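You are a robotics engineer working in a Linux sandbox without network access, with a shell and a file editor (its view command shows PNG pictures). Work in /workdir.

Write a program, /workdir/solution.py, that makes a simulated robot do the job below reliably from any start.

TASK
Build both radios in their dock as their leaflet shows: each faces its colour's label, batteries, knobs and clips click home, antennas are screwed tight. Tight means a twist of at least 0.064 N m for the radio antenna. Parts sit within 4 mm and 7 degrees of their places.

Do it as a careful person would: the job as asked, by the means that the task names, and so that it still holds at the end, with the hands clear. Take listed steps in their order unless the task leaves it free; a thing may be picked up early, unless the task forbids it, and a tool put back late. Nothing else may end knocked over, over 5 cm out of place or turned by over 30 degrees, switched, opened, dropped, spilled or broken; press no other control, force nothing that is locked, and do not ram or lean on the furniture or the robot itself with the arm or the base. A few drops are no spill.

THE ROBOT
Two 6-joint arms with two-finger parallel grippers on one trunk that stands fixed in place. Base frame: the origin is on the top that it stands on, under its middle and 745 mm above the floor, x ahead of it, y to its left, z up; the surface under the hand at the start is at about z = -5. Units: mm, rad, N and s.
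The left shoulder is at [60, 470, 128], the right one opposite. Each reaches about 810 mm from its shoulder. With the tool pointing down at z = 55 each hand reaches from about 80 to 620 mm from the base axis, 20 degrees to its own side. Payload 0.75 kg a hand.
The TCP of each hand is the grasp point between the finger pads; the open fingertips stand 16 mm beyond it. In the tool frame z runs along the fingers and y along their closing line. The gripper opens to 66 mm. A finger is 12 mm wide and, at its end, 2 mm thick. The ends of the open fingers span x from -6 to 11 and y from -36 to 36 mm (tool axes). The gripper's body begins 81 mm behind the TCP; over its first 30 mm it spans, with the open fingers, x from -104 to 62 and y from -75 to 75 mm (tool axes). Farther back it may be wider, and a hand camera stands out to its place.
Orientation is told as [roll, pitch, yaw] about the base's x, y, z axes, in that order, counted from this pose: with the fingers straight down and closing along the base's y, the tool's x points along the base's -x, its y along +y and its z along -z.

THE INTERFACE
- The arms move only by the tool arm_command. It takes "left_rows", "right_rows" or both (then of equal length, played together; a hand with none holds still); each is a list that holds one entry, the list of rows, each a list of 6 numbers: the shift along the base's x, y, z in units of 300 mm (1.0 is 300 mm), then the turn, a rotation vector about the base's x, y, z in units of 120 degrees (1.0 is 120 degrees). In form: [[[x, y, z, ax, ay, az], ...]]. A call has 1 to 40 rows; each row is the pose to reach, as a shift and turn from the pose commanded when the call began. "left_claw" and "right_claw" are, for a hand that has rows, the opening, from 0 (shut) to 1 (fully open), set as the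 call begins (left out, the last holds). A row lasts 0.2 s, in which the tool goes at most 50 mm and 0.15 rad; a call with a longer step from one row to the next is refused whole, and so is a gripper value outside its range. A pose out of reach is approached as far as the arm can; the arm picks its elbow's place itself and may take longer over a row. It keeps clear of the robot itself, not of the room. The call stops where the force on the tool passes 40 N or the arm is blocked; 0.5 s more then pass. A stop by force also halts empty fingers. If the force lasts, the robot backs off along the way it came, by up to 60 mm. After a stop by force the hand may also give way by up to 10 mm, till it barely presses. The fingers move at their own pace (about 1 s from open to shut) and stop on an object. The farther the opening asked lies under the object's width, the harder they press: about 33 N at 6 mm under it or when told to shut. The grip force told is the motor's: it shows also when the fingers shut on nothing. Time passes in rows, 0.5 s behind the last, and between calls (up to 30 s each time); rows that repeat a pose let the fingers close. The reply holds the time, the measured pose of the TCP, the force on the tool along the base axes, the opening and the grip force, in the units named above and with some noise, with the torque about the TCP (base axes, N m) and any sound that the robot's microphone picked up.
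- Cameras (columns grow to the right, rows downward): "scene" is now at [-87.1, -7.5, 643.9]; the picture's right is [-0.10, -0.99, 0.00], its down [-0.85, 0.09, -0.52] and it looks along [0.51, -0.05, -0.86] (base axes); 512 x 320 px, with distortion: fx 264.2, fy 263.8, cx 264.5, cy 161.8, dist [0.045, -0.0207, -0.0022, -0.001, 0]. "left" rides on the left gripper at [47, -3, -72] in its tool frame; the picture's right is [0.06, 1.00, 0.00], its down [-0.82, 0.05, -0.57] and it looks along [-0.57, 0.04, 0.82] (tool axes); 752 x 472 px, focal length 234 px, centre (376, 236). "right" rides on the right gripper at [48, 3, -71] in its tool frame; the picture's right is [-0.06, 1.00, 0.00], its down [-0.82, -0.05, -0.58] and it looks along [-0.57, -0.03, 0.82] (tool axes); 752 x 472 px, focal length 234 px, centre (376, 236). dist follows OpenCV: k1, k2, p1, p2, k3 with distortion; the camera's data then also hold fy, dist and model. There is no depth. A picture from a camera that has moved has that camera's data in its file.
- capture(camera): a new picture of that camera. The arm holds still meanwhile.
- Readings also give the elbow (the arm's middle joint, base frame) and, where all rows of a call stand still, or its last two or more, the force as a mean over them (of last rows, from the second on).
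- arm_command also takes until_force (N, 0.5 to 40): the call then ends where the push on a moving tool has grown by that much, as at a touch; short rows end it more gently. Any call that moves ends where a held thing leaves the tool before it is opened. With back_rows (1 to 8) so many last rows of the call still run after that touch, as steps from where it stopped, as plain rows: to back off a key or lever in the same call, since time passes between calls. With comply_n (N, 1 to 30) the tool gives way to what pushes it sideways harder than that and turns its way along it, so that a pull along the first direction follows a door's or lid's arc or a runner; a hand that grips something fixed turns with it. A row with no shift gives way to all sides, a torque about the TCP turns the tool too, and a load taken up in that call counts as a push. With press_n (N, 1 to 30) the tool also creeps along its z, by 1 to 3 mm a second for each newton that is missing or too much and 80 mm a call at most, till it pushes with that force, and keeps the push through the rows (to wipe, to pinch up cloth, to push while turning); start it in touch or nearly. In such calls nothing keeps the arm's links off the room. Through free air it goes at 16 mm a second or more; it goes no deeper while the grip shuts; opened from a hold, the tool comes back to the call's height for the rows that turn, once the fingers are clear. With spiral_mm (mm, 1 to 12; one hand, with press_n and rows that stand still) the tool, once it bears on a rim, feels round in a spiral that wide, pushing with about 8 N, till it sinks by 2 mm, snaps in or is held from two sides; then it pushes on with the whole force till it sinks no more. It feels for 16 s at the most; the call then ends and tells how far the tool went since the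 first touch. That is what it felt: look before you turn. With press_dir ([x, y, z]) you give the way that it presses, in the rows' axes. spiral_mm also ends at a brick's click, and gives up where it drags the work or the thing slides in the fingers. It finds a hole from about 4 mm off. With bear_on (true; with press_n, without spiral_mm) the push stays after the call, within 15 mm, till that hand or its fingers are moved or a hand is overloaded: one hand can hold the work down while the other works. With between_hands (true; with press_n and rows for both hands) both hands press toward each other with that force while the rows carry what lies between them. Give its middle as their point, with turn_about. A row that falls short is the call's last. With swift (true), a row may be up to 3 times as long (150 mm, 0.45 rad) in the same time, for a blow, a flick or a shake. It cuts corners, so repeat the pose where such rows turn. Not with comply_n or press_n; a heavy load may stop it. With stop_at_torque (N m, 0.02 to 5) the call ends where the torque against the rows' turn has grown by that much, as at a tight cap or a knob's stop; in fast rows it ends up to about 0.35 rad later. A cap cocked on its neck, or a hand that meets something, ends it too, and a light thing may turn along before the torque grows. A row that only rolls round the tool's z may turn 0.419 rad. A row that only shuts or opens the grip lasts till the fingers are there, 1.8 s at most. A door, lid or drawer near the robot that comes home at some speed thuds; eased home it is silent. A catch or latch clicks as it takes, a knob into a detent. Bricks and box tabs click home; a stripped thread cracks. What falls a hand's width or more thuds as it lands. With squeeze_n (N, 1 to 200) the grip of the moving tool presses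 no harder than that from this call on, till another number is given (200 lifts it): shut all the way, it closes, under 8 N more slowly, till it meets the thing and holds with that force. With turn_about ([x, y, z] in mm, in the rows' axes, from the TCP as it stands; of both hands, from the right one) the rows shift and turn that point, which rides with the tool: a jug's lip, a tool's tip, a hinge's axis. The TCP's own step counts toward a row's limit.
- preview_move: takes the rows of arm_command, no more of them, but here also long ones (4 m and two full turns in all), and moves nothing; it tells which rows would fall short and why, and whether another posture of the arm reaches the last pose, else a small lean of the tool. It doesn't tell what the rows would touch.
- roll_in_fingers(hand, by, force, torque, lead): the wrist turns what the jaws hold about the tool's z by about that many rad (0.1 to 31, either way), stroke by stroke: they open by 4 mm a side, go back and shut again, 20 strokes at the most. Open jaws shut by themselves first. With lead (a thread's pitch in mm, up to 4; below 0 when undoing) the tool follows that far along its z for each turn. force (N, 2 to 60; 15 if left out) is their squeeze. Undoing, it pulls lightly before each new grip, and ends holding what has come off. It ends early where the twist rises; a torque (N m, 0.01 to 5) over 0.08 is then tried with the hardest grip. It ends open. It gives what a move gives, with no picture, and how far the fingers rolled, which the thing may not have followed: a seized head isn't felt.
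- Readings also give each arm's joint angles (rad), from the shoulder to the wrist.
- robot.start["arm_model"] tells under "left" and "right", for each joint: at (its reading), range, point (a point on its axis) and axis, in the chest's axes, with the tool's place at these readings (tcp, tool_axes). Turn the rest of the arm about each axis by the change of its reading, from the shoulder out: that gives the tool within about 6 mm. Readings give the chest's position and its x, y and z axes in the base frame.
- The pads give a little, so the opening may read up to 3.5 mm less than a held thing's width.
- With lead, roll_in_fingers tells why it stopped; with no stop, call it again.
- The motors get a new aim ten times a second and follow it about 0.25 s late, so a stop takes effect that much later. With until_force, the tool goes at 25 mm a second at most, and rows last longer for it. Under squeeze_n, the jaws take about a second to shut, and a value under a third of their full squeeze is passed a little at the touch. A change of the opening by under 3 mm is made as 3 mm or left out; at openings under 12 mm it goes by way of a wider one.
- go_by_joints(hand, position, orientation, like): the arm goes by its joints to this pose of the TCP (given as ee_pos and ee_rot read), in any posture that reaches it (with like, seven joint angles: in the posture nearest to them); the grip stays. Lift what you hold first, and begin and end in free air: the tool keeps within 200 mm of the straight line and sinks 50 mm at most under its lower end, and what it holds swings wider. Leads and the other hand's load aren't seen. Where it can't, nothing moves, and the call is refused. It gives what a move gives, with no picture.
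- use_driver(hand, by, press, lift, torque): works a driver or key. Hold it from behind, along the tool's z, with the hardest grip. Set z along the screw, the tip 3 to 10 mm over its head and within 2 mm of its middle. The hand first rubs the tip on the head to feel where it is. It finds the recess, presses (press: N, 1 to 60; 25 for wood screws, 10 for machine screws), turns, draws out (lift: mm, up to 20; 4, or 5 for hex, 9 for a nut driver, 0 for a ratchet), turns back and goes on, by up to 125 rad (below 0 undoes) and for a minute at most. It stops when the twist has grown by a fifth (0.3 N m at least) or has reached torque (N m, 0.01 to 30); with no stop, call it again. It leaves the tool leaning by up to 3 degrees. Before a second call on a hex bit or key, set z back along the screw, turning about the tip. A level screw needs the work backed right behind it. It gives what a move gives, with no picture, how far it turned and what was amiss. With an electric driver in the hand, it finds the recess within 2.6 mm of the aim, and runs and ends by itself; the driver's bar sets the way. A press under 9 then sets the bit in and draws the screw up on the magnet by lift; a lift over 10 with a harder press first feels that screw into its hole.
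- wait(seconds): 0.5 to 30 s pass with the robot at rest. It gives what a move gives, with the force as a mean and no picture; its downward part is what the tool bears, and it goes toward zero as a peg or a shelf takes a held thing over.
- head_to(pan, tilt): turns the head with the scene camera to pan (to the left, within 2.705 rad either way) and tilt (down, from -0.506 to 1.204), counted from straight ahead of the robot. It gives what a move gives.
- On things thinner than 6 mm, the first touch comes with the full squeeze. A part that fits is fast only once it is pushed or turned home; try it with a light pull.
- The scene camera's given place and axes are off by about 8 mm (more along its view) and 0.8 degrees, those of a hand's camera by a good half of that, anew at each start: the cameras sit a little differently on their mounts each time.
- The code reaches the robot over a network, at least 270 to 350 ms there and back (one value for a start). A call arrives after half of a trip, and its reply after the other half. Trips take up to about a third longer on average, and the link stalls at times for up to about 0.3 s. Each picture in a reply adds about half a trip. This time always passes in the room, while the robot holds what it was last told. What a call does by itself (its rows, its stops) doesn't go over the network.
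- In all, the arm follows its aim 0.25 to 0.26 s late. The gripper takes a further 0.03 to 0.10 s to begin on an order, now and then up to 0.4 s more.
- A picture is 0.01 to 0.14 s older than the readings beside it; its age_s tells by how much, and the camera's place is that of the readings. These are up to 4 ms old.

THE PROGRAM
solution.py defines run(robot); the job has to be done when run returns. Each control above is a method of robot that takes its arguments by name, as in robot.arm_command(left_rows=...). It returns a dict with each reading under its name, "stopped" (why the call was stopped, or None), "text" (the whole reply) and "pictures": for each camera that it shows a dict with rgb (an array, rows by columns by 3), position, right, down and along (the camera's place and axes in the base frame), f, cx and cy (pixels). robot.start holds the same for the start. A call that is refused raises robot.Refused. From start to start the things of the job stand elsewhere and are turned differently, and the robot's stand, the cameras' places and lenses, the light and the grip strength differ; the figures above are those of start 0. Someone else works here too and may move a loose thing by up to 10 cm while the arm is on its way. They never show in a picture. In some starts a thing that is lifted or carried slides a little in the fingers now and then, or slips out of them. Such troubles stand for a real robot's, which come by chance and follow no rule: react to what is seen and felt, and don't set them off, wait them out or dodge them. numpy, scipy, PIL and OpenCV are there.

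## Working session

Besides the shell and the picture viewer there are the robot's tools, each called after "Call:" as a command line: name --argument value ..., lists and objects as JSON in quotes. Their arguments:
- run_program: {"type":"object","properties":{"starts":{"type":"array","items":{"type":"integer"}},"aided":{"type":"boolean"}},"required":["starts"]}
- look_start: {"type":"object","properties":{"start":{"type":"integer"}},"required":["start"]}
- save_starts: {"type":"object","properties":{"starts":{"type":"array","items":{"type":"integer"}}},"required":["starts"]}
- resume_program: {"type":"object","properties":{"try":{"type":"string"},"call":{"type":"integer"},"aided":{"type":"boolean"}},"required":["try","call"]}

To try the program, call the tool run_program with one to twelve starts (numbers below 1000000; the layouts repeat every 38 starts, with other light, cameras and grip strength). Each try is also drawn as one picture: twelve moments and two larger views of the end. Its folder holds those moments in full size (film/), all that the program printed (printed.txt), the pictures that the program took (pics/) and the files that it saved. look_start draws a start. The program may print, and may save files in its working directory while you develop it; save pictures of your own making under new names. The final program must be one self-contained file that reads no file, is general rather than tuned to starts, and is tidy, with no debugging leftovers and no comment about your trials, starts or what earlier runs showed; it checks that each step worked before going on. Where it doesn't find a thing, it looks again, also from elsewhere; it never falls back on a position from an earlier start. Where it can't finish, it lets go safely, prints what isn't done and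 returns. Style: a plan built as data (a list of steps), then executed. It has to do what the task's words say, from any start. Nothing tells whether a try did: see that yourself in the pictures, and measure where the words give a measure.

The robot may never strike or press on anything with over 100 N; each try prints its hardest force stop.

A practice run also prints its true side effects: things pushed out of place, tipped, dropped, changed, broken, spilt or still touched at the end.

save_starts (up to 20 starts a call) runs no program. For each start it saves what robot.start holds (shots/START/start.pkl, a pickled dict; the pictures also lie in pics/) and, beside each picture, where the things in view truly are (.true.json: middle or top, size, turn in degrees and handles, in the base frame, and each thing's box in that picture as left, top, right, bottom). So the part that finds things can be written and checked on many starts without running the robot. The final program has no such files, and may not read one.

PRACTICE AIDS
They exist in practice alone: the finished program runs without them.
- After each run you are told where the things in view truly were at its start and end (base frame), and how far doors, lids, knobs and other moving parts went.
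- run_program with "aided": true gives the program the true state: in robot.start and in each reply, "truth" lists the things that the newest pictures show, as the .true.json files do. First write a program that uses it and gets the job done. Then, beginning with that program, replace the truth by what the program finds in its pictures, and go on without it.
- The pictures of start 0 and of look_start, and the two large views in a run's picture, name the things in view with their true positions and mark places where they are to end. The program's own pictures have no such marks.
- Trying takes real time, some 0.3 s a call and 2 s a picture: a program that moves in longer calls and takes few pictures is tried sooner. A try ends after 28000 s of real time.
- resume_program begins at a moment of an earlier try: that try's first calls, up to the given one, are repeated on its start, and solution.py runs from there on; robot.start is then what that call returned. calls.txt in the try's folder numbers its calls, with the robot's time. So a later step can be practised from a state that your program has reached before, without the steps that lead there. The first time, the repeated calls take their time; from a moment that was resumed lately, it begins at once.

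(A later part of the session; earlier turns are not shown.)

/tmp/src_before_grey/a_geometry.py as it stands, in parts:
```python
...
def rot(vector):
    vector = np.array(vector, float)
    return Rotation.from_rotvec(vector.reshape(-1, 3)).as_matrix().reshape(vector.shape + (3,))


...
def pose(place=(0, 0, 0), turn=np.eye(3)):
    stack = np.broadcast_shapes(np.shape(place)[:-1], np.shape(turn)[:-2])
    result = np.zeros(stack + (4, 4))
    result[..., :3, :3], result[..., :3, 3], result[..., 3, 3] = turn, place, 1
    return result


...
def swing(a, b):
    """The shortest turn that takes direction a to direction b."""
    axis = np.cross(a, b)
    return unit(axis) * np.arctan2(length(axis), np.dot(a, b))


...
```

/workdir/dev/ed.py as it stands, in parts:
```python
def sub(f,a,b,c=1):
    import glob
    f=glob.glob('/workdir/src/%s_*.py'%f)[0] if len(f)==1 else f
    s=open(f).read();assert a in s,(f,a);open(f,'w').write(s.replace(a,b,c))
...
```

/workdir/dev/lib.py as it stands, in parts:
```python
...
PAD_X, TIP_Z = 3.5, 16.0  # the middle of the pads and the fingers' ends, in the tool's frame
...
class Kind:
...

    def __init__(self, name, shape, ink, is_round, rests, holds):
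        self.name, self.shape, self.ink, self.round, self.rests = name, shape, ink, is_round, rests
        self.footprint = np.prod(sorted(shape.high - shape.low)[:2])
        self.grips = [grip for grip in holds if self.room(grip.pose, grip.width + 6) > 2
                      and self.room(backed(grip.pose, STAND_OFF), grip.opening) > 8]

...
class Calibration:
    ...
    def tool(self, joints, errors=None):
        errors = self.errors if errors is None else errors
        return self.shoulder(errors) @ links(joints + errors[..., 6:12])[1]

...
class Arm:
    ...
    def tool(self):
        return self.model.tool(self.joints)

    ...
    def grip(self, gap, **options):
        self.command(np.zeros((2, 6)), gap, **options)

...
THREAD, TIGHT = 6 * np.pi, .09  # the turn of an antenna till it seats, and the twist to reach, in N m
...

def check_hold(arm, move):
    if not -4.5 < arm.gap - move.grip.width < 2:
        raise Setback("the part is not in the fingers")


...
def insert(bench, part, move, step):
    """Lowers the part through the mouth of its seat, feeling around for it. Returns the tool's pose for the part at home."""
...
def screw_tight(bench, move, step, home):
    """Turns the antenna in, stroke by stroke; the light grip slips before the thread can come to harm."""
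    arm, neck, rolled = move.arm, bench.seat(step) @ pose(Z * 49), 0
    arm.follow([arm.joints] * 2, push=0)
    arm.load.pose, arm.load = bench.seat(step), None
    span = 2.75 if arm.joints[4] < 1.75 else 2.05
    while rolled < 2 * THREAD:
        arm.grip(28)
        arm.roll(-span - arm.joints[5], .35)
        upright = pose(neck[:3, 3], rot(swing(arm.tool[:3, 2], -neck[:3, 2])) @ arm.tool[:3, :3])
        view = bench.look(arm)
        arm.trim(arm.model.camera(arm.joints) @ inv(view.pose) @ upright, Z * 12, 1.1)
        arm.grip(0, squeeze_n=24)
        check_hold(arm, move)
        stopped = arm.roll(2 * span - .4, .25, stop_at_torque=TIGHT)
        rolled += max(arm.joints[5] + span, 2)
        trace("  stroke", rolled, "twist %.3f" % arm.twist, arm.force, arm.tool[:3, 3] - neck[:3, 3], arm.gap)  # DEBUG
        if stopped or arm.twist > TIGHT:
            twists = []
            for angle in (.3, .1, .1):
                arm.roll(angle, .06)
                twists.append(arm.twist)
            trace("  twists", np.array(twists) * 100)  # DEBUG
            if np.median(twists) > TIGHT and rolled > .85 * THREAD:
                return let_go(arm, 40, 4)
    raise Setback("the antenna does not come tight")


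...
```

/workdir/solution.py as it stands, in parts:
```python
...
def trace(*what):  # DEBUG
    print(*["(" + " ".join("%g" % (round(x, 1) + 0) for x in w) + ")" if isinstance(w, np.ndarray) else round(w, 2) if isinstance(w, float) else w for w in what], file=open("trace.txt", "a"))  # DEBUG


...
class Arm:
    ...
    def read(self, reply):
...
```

```bash
cd /workdir && cat > /tmp/e.py <<'E'
import sys;sys.path.insert(0,'dev')
from ed import *
sub('i','''def check_hold(arm, move):
    if not -4.5 < arm.gap - move.grip.width < 2:
''','''def holds(arm, move):
    return -4.5 < arm.gap - move.grip.width < 2


def check_hold(arm, move):
    if not holds(arm, move):
''')
sub('i','''        upright = pose(neck[:3, 3], rot(swing(arm.tool[:3, 2], -neck[:3, 2])) @ arm.tool[:3, :3])
''','''        upright = pose(neck[:3, 3], rot(swing(arm.tool[:3, 2], -neck[:3, 2])) @ arm.tool[:3, :3]) @ pose(-X * PAD_X / 3)
''')
sub('i','''        if stopped or arm.twist > TIGHT:
''','''        if holds(arm, move) and (stopped or arm.twist > TIGHT):
''')
sub('i','''                twists.append(arm.twist)
''','''                twists.append(arm.twist * holds(arm, move))
''')
sub('b','rests, holds):','rests, choice):')
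sub('b','for grip in holds if','for grip in choice if')
E
python /tmp/e.py; rm -f runs/038*/state*.pkl; cat src/a_geometry.py src/f_finding.py; cat dev/clean.sh
```

```text
"""Builds the two radios in their dock.

Everything is reckoned in the dock's frame: the origin is under the dock's middle on the board,
x runs from the yellow to the blue label, y away from the labels and z up. Lengths are in mm.
"""
import itertools
from collections import Counter, namedtuple
from contextlib import contextmanager, suppress
from functools import cached_property

import cv2
import numpy as np
from scipy import ndimage
from scipy.spatial import ConvexHull
from scipy.spatial.transform import Rotation


class Setback(Exception):
    """A step did not work out; it may be tried again after another look."""


# ---------------------------------------------------------------- poses (4 x 4, also in stacks)

DEG = np.pi / 180
X, Y, Z = np.eye(3)
DICE = np.random.default_rng(0)


def length(v):
    return np.linalg.norm(v, axis=-1)


def unit(v):
    return v / np.maximum(length(v), 1e-9)[..., None]


def rot(vector):
    vector = np.array(vector, float)
    return Rotation.from_rotvec(vector.reshape(-1, 3)).as_matrix().reshape(vector.shape + (3,))


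def rotvec(matrix):
    return Rotation.from_matrix(matrix.reshape(-1, 3, 3)).as_rotvec().reshape(matrix.shape[:-1])


def pose(place=(0, 0, 0), turn=np.eye(3)):
    stack = np.broadcast_shapes(np.shape(place)[:-1], np.shape(turn)[:-2])
    result = np.zeros(stack + (4, 4))
    result[..., :3, :3], result[..., :3, 3], result[..., 3, 3] = turn, place, 1
    return result


def spin(vector):
    return pose(turn=rot(vector))


def inv(frame):
    back = frame[..., :3, :3].swapaxes(-1, -2)
    return pose(-(back @ frame[..., :3, 3:])[..., 0], back)


def carry(frame, points):
    """Points given in the frame (or in each of a stack of frames), in the outer axes."""
    shift = frame[:3, 3] if frame.ndim == 2 else frame[..., None, :3, 3]
    return np.asarray(points, float) @ frame[..., :3, :3].swapaxes(-1, -2) + shift


def moved(frame, step):
    """The frame shifted by step[:3] and turned about its own origin by step[3:], along the outer axes."""
    return pose(frame[..., :3, 3] + step[..., :3], rot(step[..., 3:]) @ frame[..., :3, :3])


def change(start, end):
    """The step with which moved() leads from start to end."""
    turn = end[..., :3, :3] @ start[..., :3, :3].swapaxes(-1, -2)
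    return np.concatenate([end[..., :3, 3] - start[..., :3, 3], rotvec(turn)], -1)


def swing(a, b):
    """The shortest turn that takes direction a to direction b."""
    axis = np.cross(a, b)
    return unit(axis) * np.arctan2(length(axis), np.dot(a, b))


def doubt(shift, turn):
    """The covariance of a step, from its spreads in mm and in degrees."""
    return np.diag(np.r_[np.ones(3) * shift, np.ones(3) * turn * DEG] ** 2)


# ---------------------------------------------------------------- solids

# Each ink is the mix of red, green and blue that is higher inside an outline than outside.
NONE, DARK, LIGHT, YELLOW, BLUE, RED, GREY = range(7)
INKS = np.array([[0, 0, 0], [-.33, -.34, -.33], [.33, .34, .33], [.5, .5, -1], [-1, 0, 1],
                 [1, -.5, -.5], [.33, .34, .33]], np.float32)


class Solid:
    """A convex piece: the hull of some corners, grown by a rounding."""

    def __init__(self, corners, ink=NONE, rounding=0.0, spacing=2.5):
        self.corners, self.ink, self.rounding, self.spacing = np.array(corners, float), ink, rounding, spacing
        hull = ConvexHull(self.corners)
        planes = hull.equations[np.unique(hull.equations.round(3) + 0.0, axis=0, return_index=True)[1]]
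        self.normals, self.offsets = planes[:, :3], planes[:, 3] - rounding
        edges = {}
        for i, near in enumerate(hull.neighbors):
            for j in near:
                one, other = hull.equations[i, :3], hull.equations[j, :3]
                if i < j and one @ other < 0.9999:
                    edges[tuple(sorted(set(hull.simplices[i]) & set(hull.simplices[j])))] = one, other
        samples = []
        for (i, j), (one, other) in sorted(edges.items()):
            a, run = self.corners[i], self.corners[j] - self.corners[i]
            count = int(length(run) / spacing + 0.73)
            samples += [(a + run * (k + .5) / count, run / count, one, other) for k in range(count)]
        self.samples = np.array(samples).reshape(-1, 4, 3)

    def distance(self, columns):
        return (self.normals @ columns + self.offsets[:, None]).max(0)

    def entry(self, eye, points):
        """At what share of the way from the eye to each point the piece begins (inf: missed)."""
        slope, height = (points - eye) @ self.normals.T, self.normals @ eye + self.offsets
        cut = -height / np.where(np.abs(slope) < 1e-9, 1e-9, slope)
        near, far = np.where(slope < 0, cut, 0).max(1), np.where(slope >= 0, cut, np.inf).min(1)
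        return np.where(near < far, near, np.inf)

    def outline(self, eye):
        """Points of the outline as seen from the eye, the way out of it at each, and the angle that each spans."""
        point, run, one, other = self.samples.transpose(1, 0, 2)
        ray = point - eye
        rim = ((ray * one).sum(1) + self.rounding) * ((ray * other).sum(1) + self.rounding) < 0
        across = np.cross(run[rim], ray[rim])
        out = unit(across) * np.sign((across * (one + other)[rim]).sum(1))[:, None]
        return point[rim] + self.rounding * out, out, length(across) / length(ray[rim]) ** 2


def box(x, y, z, ink=NONE, rounding=0.0, spacing=2.5):
    spans = [(min(span) + rounding, max(span) - rounding) for span in (x, y, z)]
    return Solid(list(itertools.product(*spans)), ink, rounding, spacing)


def lathe(x, y, rings, ink=NONE, rounding=0.0, spacing=2.0, sides=20):
    """An upright round piece; rings are (height, radius)."""
    angles = (np.arange(sides) + .5) * 2 * np.pi / sides
    low, high = rings[0][0] + rounding, rings[-1][0] - rounding
    return Solid([(x + (r - rounding) * np.cos(a), y + (r - rounding) * np.sin(a), np.clip(z, low, high))
                  for z, r in rings for a in angles], ink, rounding, spacing)


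class Shape:
    """Solids that form one rigid thing, with points spread over its edges."""

    def __init__(self, *solids):
        self.solids = solids
        rims = np.vstack([s.samples[:, 0] + s.rounding * unit(s.samples[:, 2] + s.samples[:, 3]) for s in solids])
        self.points = rims[np.unique(np.round(rims / 4.5), axis=0, return_index=True)[1]]
        self.low = np.min([s.corners.min(0) - s.rounding for s in solids], 0)
        self.high = np.max([s.corners.max(0) + s.rounding for s in solids], 0)
        self.middle, self.radius = (self.low + self.high) / 2, length(self.high - self.low) / 2

    def joined(self, other, place):
        return Shape(*self.solids, *[Solid(s.corners + place, s.ink, s.rounding, s.spacing) for s in other.solids])


class Thing:
    """A shape at a pose."""

    def __init__(self, shape, frame=np.eye(4)):
        self.shape, self.pose = shape, frame

    @property
    def middle(self):
        return carry(self.pose, self.shape.middle)

    def distance(self, points, within=np.inf):
        """How far the points are from the thing; beyond `within` a lower bound will do."""
        back, half = inv(self.pose), (self.shape.high - self.shape.low)[:, None] / 2
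        local = back[:3, :3] @ np.reshape(points, (-1, 3)).T + back[:3, 3:]
        bound = np.sqrt((np.maximum(np.abs(local - self.shape.middle[:, None]) - half, 0) ** 2).sum(0))
        near = np.flatnonzero(bound <= within)
        exact = np.min([solid.distance(local[:, near]) for solid in self.shape.solids], 0)
        bound[near] = np.where(bound[near] > 0, np.maximum(exact, bound[near]), exact)
        return bound.reshape(np.shape(points)[:-1])

    def meets(self, eye, points):
        """For each solid: which rays from the eye through the points pass near, its ink and its entry on them."""
        ray, centre = unit(points - eye), self.middle - eye
        near = np.flatnonzero(centre @ centre - np.maximum(ray @ centre, 0) ** 2 < self.shape.radius ** 2)
        if len(near):
            back = inv(self.pose)
            eye, local = carry(back, eye), carry(back, points[near])
            for solid in self.shape.solids:
                yield near, solid.ink, solid.entry(eye, local)


def in_sight(eye, point, things):
    return all(entry[0] > 1 for thing in things for _, _, entry in thing.meets(eye, point[None]))


def trace(*what):  # DEBUG
    print(*["(" + " ".join("%g" % (round(x, 1) + 0) for x in w) + ")" if isinstance(w, np.ndarray) else round(w, 2) if isinstance(w, float) else w for w in what], file=open("trace.txt", "a"))  # DEBUG


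# ---------------------------------------------------------------- finding things in pictures

CIRCLE = rot(Z * np.linspace(0, 2 * np.pi, 16, False)[:, None]) @ X


def ink_masks(view):
    """Which pixels show each ink, judged against the colour of the bright ground."""
    red, green, blue = np.moveaxis(cv2.GaussianBlur(view.rgb, (0, 0), .6) / view.white, 2, 0)
    masks = {YELLOW: (np.minimum(red, green * 1.15) - blue > .1 + .25 * red) & (green > .62 * red) & (green < 1.05 * red),
             BLUE: (blue - red > .09 + .3 * blue) & (blue > 1.12 * green),
             RED: (red - np.maximum(green, blue) > .07 + .3 * red) & (green - blue < .17 * red)}
    masks[DARK] = (np.maximum(np.maximum(red, green), blue) < .5) & ~(masks[YELLOW] | masks[BLUE] | masks[RED])
    return masks


def evidence(view, ink, known):
    """A picture that is 1 where the ink shows apart from the known things, 0 where it can't be told, else below 0."""
    masks = ink_masks(view)
    shown = masks[ink] & (view.blind == 0)
    unknown = view.blind | view.cover([thing for thing in known if thing is not BOARD and thing.shape is not LEAFLET], 2)
    if ink == DARK:
        unknown |= view.cover([thing for thing in known if thing.shape is LEAFLET], 2) & shown
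        unknown |= view.cover([thing for thing in known if thing.shape in (TRUNK, ARM_BASE)], 7)
        shown &= unknown == 0
    elif ink != RED:
        unknown |= masks[DARK] & (cv2.dilate(shown.astype(np.uint8), np.ones((25, 25), np.uint8)) > 0)
    holes, _ = ndimage.label(~shown & (unknown == 0))
    small = np.bincount(holes.ravel()) < 2500
    unknown |= small[holes]
    shown |= small[holes] & ndimage.binary_fill_holes(shown)
    away = cv2.distanceTransform(((unknown == 0) & ~shown).astype(np.uint8), cv2.DIST_L2, 3)
    return shown - np.minimum(away, 6) / 3


def ground_under(points):
    """The height of the dock's pockets, its top, the board or the table under these points."""
    x, y = np.abs(points[..., 0]), points[..., 1]
    levels = [(np.abs(x - 50) < 31) & (np.abs(y) < 23), (x < 98) & (np.abs(y) < 53), (x < 380) & (np.abs(y - 10) < 120)]
    return np.select(levels, [POCKET_Z, DOCK_TOP, 0], TABLE_Z)


def resting(shape, turns, spots):
    """The poses in which the shape, so turned, rests with its middle over these spots."""
    frames = pose((spots - turns @ shape.middle) * (1, 1, 0), turns)
    points = carry(frames, shape.points)
    return pose(Z * (ground_under(points) - points[..., 2]).max(-1, keepdims=True)) @ frames


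def lattice(low, high, spacing):
    return np.stack(np.meshgrid(*[np.arange(a, b, spacing, np.float32) for a, b in zip(low, high)], indexing="ij"), -1)


def agreement(clues, points):
    """How well the views agree (1 at best) that these points lie in the ink; a clue is a view and its evidence."""
    votes = np.zeros((2,) + points.shape[:-1], np.float32)
    for view, image in clues:
        vote = sample(image, view.project(points), True, 0)
        weight = np.minimum(1, (330 / length(points - view.eye)) ** 3)
        votes += weight * vote, weight * (vote != 0)
    return votes[0] / (votes[1] + .5)


def inked_patches(clues, area):
    """Groups of points of the ground, 3 mm apart, above which the ink shows; the largest first."""
    points = lattice(*area, 3)
    points[..., 2] = ground_under(points)
    filled = np.max([agreement(clues, points + Z * height) for height in (7, 16, 32)], 0) > .3
    labels, _ = ndimage.label(ndimage.binary_dilation(filled))
    sizes = np.bincount(labels[filled])
    return [points[filled & (labels == k)] for k in np.argsort(-sizes)[:14] if sizes[k] > 6]


def turns_of(kind, spacing):
    """Turns by which a part may lie, with headings so many degrees apart, and how unlikely each is."""
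    if kind.round:
        tilts = [(X * 0, 0), (X * 90, 0), (X * 60, .1)] + ([] if kind in KNOBS else [(X * 105, .1), (X * 30, .1)])
    else:
        tilts = [(X * tilt, 0) for tilt in {*kind.rests, 0, 90, 180}] + [(Y * 90, 0), (Y * -90, 0)]
        tilts += [(axis * tilt, .1) for axis in (X, Y) for tilt in (-140, -110, -70, -45, -20, 20, 40, 60, 110, 140)]
    for tilt, penalty in tilts:
        circle = 1 if kind.round and tilt[0] == 0 else 180 if kind in KNOBS and tilt[0] == 90 else 360
        for heading in range(0, circle, spacing):
            yield rot(Z * heading * DEG) @ rot(tilt * DEG), penalty


def rough_poses(kind, patch, clues, count):
    """Poses of a part's middle, resting on the patch, in which the part lies best within its ink."""
    shape, found = kind.shape, []
    low, high = patch.min(0) - shape.radius * np.array([1.6, 1.6, .1]), patch.max(0) + 1.8 * shape.radius
    spacing = max(shape.radius / 20, np.prod(high - low) ** (1 / 3) / 60)
    volume = np.pad(agreement(clues, lattice(low, high, spacing)), 1, constant_values=-2)
    points = .95 * (DICE.permutation(shape.points)[:80] - shape.middle)
    for turn, penalty in turns_of(kind, 15):
        spots = DICE.choice(patch, 50)
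        for scatter in (.3, .12, .04):
            spots = spots + DICE.normal(size=(50, 3)) * (1, 1, 0) * scatter * shape.radius
            placed = spots[:, None] + points @ turn.T
            placed[..., 2] += (ground_under(placed) - placed[..., 2]).max(1, keepdims=True) + 1
            cells = np.clip(((placed - low) / spacing + 1.5).astype(int), 0, np.array(volume.shape) - 1)
            merits = volume[cells[..., 0], cells[..., 1], cells[..., 2]].mean(1)
            spots = spots[merits.argmax()]
            if merits.max() < -.6:
                break
        found.append((merits.max() - penalty, turn, spots))
    found.sort(key=lambda one: -one[0])
    chosen = []
    for merit, turn, spot in found:
        frame = resting(shape, turn, spot) @ pose(shape.middle)
        if merit < max(-.1, found[0][0] - .6) or len(chosen) == count:
            break
        if all(length(change(frame, other)[3:]) > 32 * DEG for other in chosen):
            chosen.append(frame)
    return chosen


def sharpened(kind, middle, views, things):
    """Shifts a rough pose of a part's middle to where its outline shows best. Returns how well, and the part."""
    part = Part(kind, middle @ pose(-kind.shape.middle), views)
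    marks = []
    for view in views:
        points, out, inks, weight = view.outline(part, things)
        if len(points) > 5:
            chosen = DICE.choice(len(points), 50, p=weight / weight.sum())
            marks.append((view, carry(inv(middle), points[chosen]), out[chosen], inks[chosen], weight.sum()))

    def merit(frames, blur):
        total = sum(size * view.contrast(view.project(carry(frames, points)), out, inks, blur).mean(-1)
                    for view, points, out, inks, size in marks)
        return total / sum(mark[-1] for mark in marks)

    if not marks:
        return 0, part
    if kind in KNOBS:
        grid = pose(lattice((-12, -12, 0), (13, 13, 1), 1.5).reshape(-1, 3)) @ middle
        middle = hunt(grid[merit(grid, 1.5).argmax()], doubt(1, (3, 3, 7)), merit, (1, 1), 100)
    else:
        middle = hunt(middle, doubt(kind.shape.radius * np.array([.1, .1, .07]), 7), merit, (6, 6, 4, 4, 2, 2), 160)
    part.pose = middle @ pose(-kind.shape.middle)
    return merit(middle, 1), part


def clearness(part, views, things):
    """The contrast along the part's outline, summed over the views, and how much outline there is."""
    total = np.zeros(2)
    for view in views:
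        points, out, inks, weight = view.outline(part, things)
        if len(points):
            total += weight @ view.contrast(view.project(points), out, inks, 1.5), weight.sum()
    return total


def off_grey(knob, views):
    """By how much the colour of a knob's upper side is not a middling grey."""
    ring = knob.middle + Z * (7 + 4 * knob.pose[2, 2] ** 2) + 5 * CIRCLE
    colours = [np.median(sample(view.rgb, view.project(ring)), 0) / view.white for view in views if view.shows(ring).any()]
    colour = np.median(colours or [X], 0)
    return max(abs(colour.mean() - .73) - .2, 0) + max(np.ptp(colour) / colour.mean() - .12, 0)


def hole_on_top(knob):
    """Whether the views show the knob's dark hole at the end that is taken for its top; negative if at the other."""
    vote = 0.0
    for view, (s, height) in itertools.product(knob.views, ((-1, 0), (1, knob.shape.high[2]))):
        inner, outer = (carry(knob.pose, CIRCLE * radius + Z * height) for radius in (1.5, 5.6))
        ray = view.eye - inner.mean(0)
        facing = s * unit(ray) @ knob.pose[:3, 2]
        if facing > .25 and view.shows(outer).all():
            inside, around = (np.median(sample(view.rgb, view.project(points)).max(1)) + 5.0 for points in (inner, outer))
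            vote += s * np.clip(.82 - inside / around, -.18, .18) * (facing * 300 / length(ray)) ** 2
    return vote


def peaks(values, width, count):
    """The indices of the highest local maxima, highest first."""
    places = np.argwhere(values == ndimage.maximum_filter(values, width))
    return places[np.argsort(-values[tuple(places.T)])[:count]]


def find_dock(view):
    """The pose of the robot's base in the dock's frame, from a view whose pose is in the base frame; or None."""
    in_base, light = view.pose, view.rgb.mean(2)
    darker = cv2.GaussianBlur(light, (0, 0), view.f / 10) - cv2.GaussianBlur(light, (0, 0), view.f / 16)
    spots = [spot for spot in view.on_level(peaks(darker, 31, 12)[:, ::-1], 30) if spot[0] > 100 and length(spot) < 600]
    best = 0, in_base
    for heading, spot in itertools.product(sorted(range(-180, 180, 15), key=abs), spots[:3]):
        view.pose = inv(pose(spot * (1, 1, 0), rot(Z * (heading - 90) * DEG))) @ in_base
        lever = np.eye(6)
        lever[:3, 3:] = np.cross(view.eye, np.eye(3))
        share = locate_camera(view, lever @ doubt((14, 10, 10), (1, 1, 6)) @ lever.T)
        best = max(best, (share, view.pose), key=lambda found: found[0])
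        if share > .8:
            break
    share, view.pose = best
    turn = rot(Z * change(in_base, view.pose)[5])
    return pose(view.eye - turn @ in_base[:3, 3], turn) if share > .6 else None


def leaflet_lines(columns):
    """The level and the upright lines that frame a leaflet's pictures: points on them and on either side."""
    foot, up = SHEET[:2].mean(0), unit(SHEET[3] - SHEET[0])
    level = [foot + x * X + v * up for v in (9, 97, 185, 270) for x in range(-180, 181, 15)]
    upright = [foot + x * X + v * up for x in np.linspace(-201, 201, columns + 1) for v in range(15, 270, 12)]
    return [np.array([points + by * across for by in (0, -5, 5)]) for points, across in ((level, up), (upright, X))]


def place_leaflet(leaflet, views):
    """Moves a leaflet to where the views show the thin lines of its grid."""
    views = sorted(views, key=lambda view: -view.shows(carry(leaflet.pose, LEAFLET.points)).sum())[:10]
    lights = [np.where(view.blind, np.nan, view.tone).astype(np.float32) for view in views]

    def search(start, lines, *ranges):
        x, y, turn = np.array(list(itertools.product(*ranges))).T[..., None]
        frames, merits = start @ pose(x * X + y * Y, rot(turn * DEG * Z)), 0
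        points = carry(frames, lines.reshape(-1, 3))
        for view, light in zip(views, lights):
            tones = sample(light, view.project(points), True, np.nan).reshape(len(frames), 3, -1)
            depth = tones[:, 1:].min(1) - tones[:, 0] - np.abs(tones[:, 1] - tones[:, 2]) / 2
            merits += np.nansum(np.clip(depth, -.01, .04), 1)
        return merits.max(), frames[merits.argmax()]

    found, (_, rough) = [], search(leaflet.pose, leaflet_lines(1)[0], (0,), range(-40, 121, 2), np.arange(-15, 15, .7))
    for columns in (3, 4, 5):
        lines = np.hstack(leaflet_lines(columns))
        _, frame = search(rough, lines, range(-80, 81, 2), (-3, 0, 3), (0,))
        found.append(search(frame, lines, range(-3, 4), range(-4, 5), np.arange(-1, 1.1, .25)))
    leaflet.pose = max(found, key=lambda one: one[0])[1]


def faint_spots(views, known, area):
    """Places on the ground where the views, laid over each other, show something of a knob's size."""
    points = lattice(*area, 1.5)[:, :, 0]
    points[..., 2] = ground_under(points) + 8
    total = np.zeros((2,) + points.shape[:2], np.float32)
    for view in views:
        pixels = view.project(points)
        hidden = view.blind | view.cover([BOARD_RIM] + [thing for thing in known if thing is not BOARD], 2)
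        hidden |= view.cover([thing for thing in known if thing.shape in (TRUNK, ARM_BASE)], 7)
        free, tone = 1 - sample(hidden, pixels, False, 1).astype(np.float32), sample(view.tone, pixels)
        fine, coarse = (cv2.GaussianBlur(tone * free, (0, 0), blur) / (cv2.GaussianBlur(free, (0, 0), blur) + 1e-6) for blur in (.8, 2))
        weight = free * np.minimum(3, (280 / length(points - view.eye)) ** 4)
        total += weight * np.tanh(25 * (fine - coarse)), weight
    unrest = cv2.blur(np.abs(total[0]) / (total[1] + .7), (13, 13))
    return [points[i, j] for i, j in peaks(cv2.GaussianBlur(unrest, (0, 0), 2), 17, int(np.sqrt(unrest.size) / 30) + 1)]
#!/bin/sh
# builds the final solution.py without the debugging lines
cd /workdir; cat src/*.py | grep -v '# DEBUG$' | python -c "
import sys,re
s=sys.stdin.read()
s=s.replace('''    except Setback as setback:
        free_hand''','''    except Setback:
        free_hand''')
s=re.sub(r'\n{4,}','\n\n\n',s)
open('solution.py','w').write(s)"
python -c "import ast;ast.parse(open('/workdir/solution.py').read())"; wc -l solution.py
```

```bash
cd /workdir && cat > /tmp/s.py <<'E'
import glob,re,collections,numpy as np
D=collections.defaultdict(list)
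for f in sorted(glob.glob('runs/03[3-8]*/trace.txt')):
    L=open(f).read().split('\n')
    for a,b in zip(L,L[1:]):
        m=re.match(r'\s+#(\d+) ([a-z ]+) (\d\.\d+) .*err \((.*?)\)',a)
        if m and b[:3] in('cpu','DON'):D[m[2]].append((float(m[3]),round(float(np.linalg.norm([float(x) for x in m[4].split()])),1),f[5:-10],m[1]))
for k,v in D.items():print(k,len(v),sorted(v)[:4],max(x[1] for x in v))
E
python /tmp/s.py; sh dev/clean.sh; awk 'length>120' solution.py | wc -l;  awk 'length>120{print FNR": "$0}' solution.py
```

```text
yellow body 50 [(0.78, 0.8, '036_start23', '64'), (0.79, 0.5, '036_start5', '67'), (0.81, 0.5, '034_start9', '68'), (0.81, 0.7, '038_start46', '92')] 1.6
blue body 48 [(0.73, 0.7, '037_start51', '86'), (0.74, 0.5, '038_start44', '116'), (0.75, 0.9, '038_start51', '88'), (0.79, 0.7, '034_start12', '140')] 1.5
battery 94 [(0.38, 1.0, '034_start9', '151'), (0.4, 0.6, '038_start51', '141'), (0.56, 1.0, '033_start22', '267'), (0.57, 1.3, '037_start39', '222')] 2.5
grey knob 89 [(0.75, 0.5, '037_start42', '213'), (0.84, 0.9, '038_start45', '408'), (0.86, 0.8, '034_start18', '317'), (0.86, 0.8, '036_start25', '404')] 2.0
red knob 88 [(0.57, 0.9, '036_start43', '422'), (0.61, 0.6, '035_start33', '322'), (0.62, 0.4, '036_start23', '353'), (0.62, 1.2, '033_start21', '289')] 2.1
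clip 83 [(0.42, 0.6, '038_start45', '650'), (0.63, 0.9, '038_start44', '613'), (0.64, 1.4, '035_start14', '529'), (0.64, 1.5, '034_start18', '644')] 1.9
antenna 81 [(0.66, 0.8, '033_start22', '753'), (0.71, 1.4, '037_start39', '644'), (0.71, 1.6, '034_start9', '716'), (0.72, 2.3, '037_start42', '487')] 2.5
2009 solution.py
30
308:     *[grip for s in SIDES for grip in grips(Y, 22, [(s * 18, -9, 97)], [(7, 12)], 1, [s * tilt for tilt in (45, 60, 75, 90)])]]
448:         colours = np.mean([sample(self.rgb, pixels + n * normal[..., ::-1] * (-1, 1)) for n in (-1, 0, 1)], 0, np.float32)
506:         frame = moved(frame, np.linalg.solve(system[:, :6] + stiffness, system[:, 6] + stiffness @ change(frame, prior)))
645:             terms.append((lambda errors: self.mount(errors) @ np.eye(4)[None], *(a[None] for a in self.finger_sighting)))
715:         ramp = np.linspace(self.joints + self.lead, aims[0], int(max(length(jump[:3]) / 47, length(jump[3:]) / .14)) + 2)
733:         cost = np.max([length(steps[:, :3]) / speed, length(steps[:, 3:]) / .115, np.abs(np.diff(fine, axis=0)).max(1) / .16], 0)
807:                  *[lathe(0, 0, [(-128, radius), (top, radius)], spacing=30) for top, radius in ((-98, 104), (-47, 78), (50, 58))])
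810: GUARDED = Thing(Shape(*[lathe(0, 0, [(-160, radius), (top, radius)], NONE, 12, 30) for top, radius in ((-41, 111), (70, 60))]))
855:         room[near] = np.minimum(room[near], 2 * (GUARDED.distance(carry(tools[near], hand[:, :3]), 50) - hand[:, 3]).min(1))
923:         twig = (raised(branch[-1], DICE.uniform(0, 200)) + DICE.normal(size=6) * (.2, .1, .1, .3, .1, .6) * DICE.uniform()
941:     masks = {YELLOW: (np.minimum(red, green * 1.15) - blue > .1 + .25 * red) & (green > .62 * red) & (green < 1.05 * red),
952:     unknown = view.blind | view.cover([thing for thing in known if thing is not BOARD and thing.shape is not LEAFLET], 2)
1087:     colours = [np.median(sample(view.rgb, view.project(ring)), 0) / view.white for view in views if view.shows(ring).any()]
1100:             inside, around = (np.median(sample(view.rgb, view.project(points)).max(1)) + 5.0 for points in (inner, outer))
1171:         fine, coarse = (cv2.GaussianBlur(tone * free, (0, 0), blur) / (cv2.GaussianBlur(free, (0, 0), blur) + 1e-6) for blur in (.8, 2))
1309:         ballots = [view.ballot(outline, pivot[:3, 3], reach) for view, outline in zip(views, outlines) if len(outline[0])]
1331:         guesses = sorted((sharpened(kind, middle, views[:5], things) for middle in middles), key=lambda guess: -guess[0])
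1371:                     guesses.append(self.identify(kind, middles + rough_poses(kind, patch, near, 10), [view for view, _ in near[:6]]))
1458:         """Looks for the step's part on the dock and in its seat, where only its outline tells it from what lies behind."""
1470:         """A loose part for the step: one on the dock, else the one nearest to the focus. Looks for those that are lost."""
1523: SKEWS = pose(PINCH, rot(np.array(list(itertools.product((0, -12, 12, -24, 24), [0], (0, -18, 18)))) * DEG)) @ pose(-PINCH)
1574:     """The cost of holding the part at each of these poses, with each arm, by each grip; the tool leans so far at most."""
1610:             return [Move(taking[start, a, g], bench.arms[a], grip, starts[start], ends[end], SEAT if end < len(goals) else PARK)]
1642:         tips = centre * (1, 1, 0) + DICE.uniform((behind + 4, bottom + 5), (behind + 20, bottom + 9), (700, 2)) @ [-ahead, Z]
1655:                 totals = cost + costs[best] + sum(access_costs(bench, arm, way[k] @ tools[best], 0, 0, part) for k in (2, 5, 8)) / 2
1719:     """Measures how the load sits in the fingers and where its host stands. Returns what turns a true pose into a read one."""
1821:     """Lowers the part through the mouth of its seat, feeling around for it. Returns the tool's pose for the part at home."""
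1864:     top = carry(arm.model.camera(arm.joints) @ inv(view.pose) @ bench.seat(step), step.kind.shape.high * Z + 3 * step.back * Y)
1876:     """Presses the part in and lets it go; a knob or a clip that has not clicked yet has to be seen in its seat first."""
1959:     """Moves the step's part once: into its place, or to where it can be taken better. Returns whether it is built in."""
```

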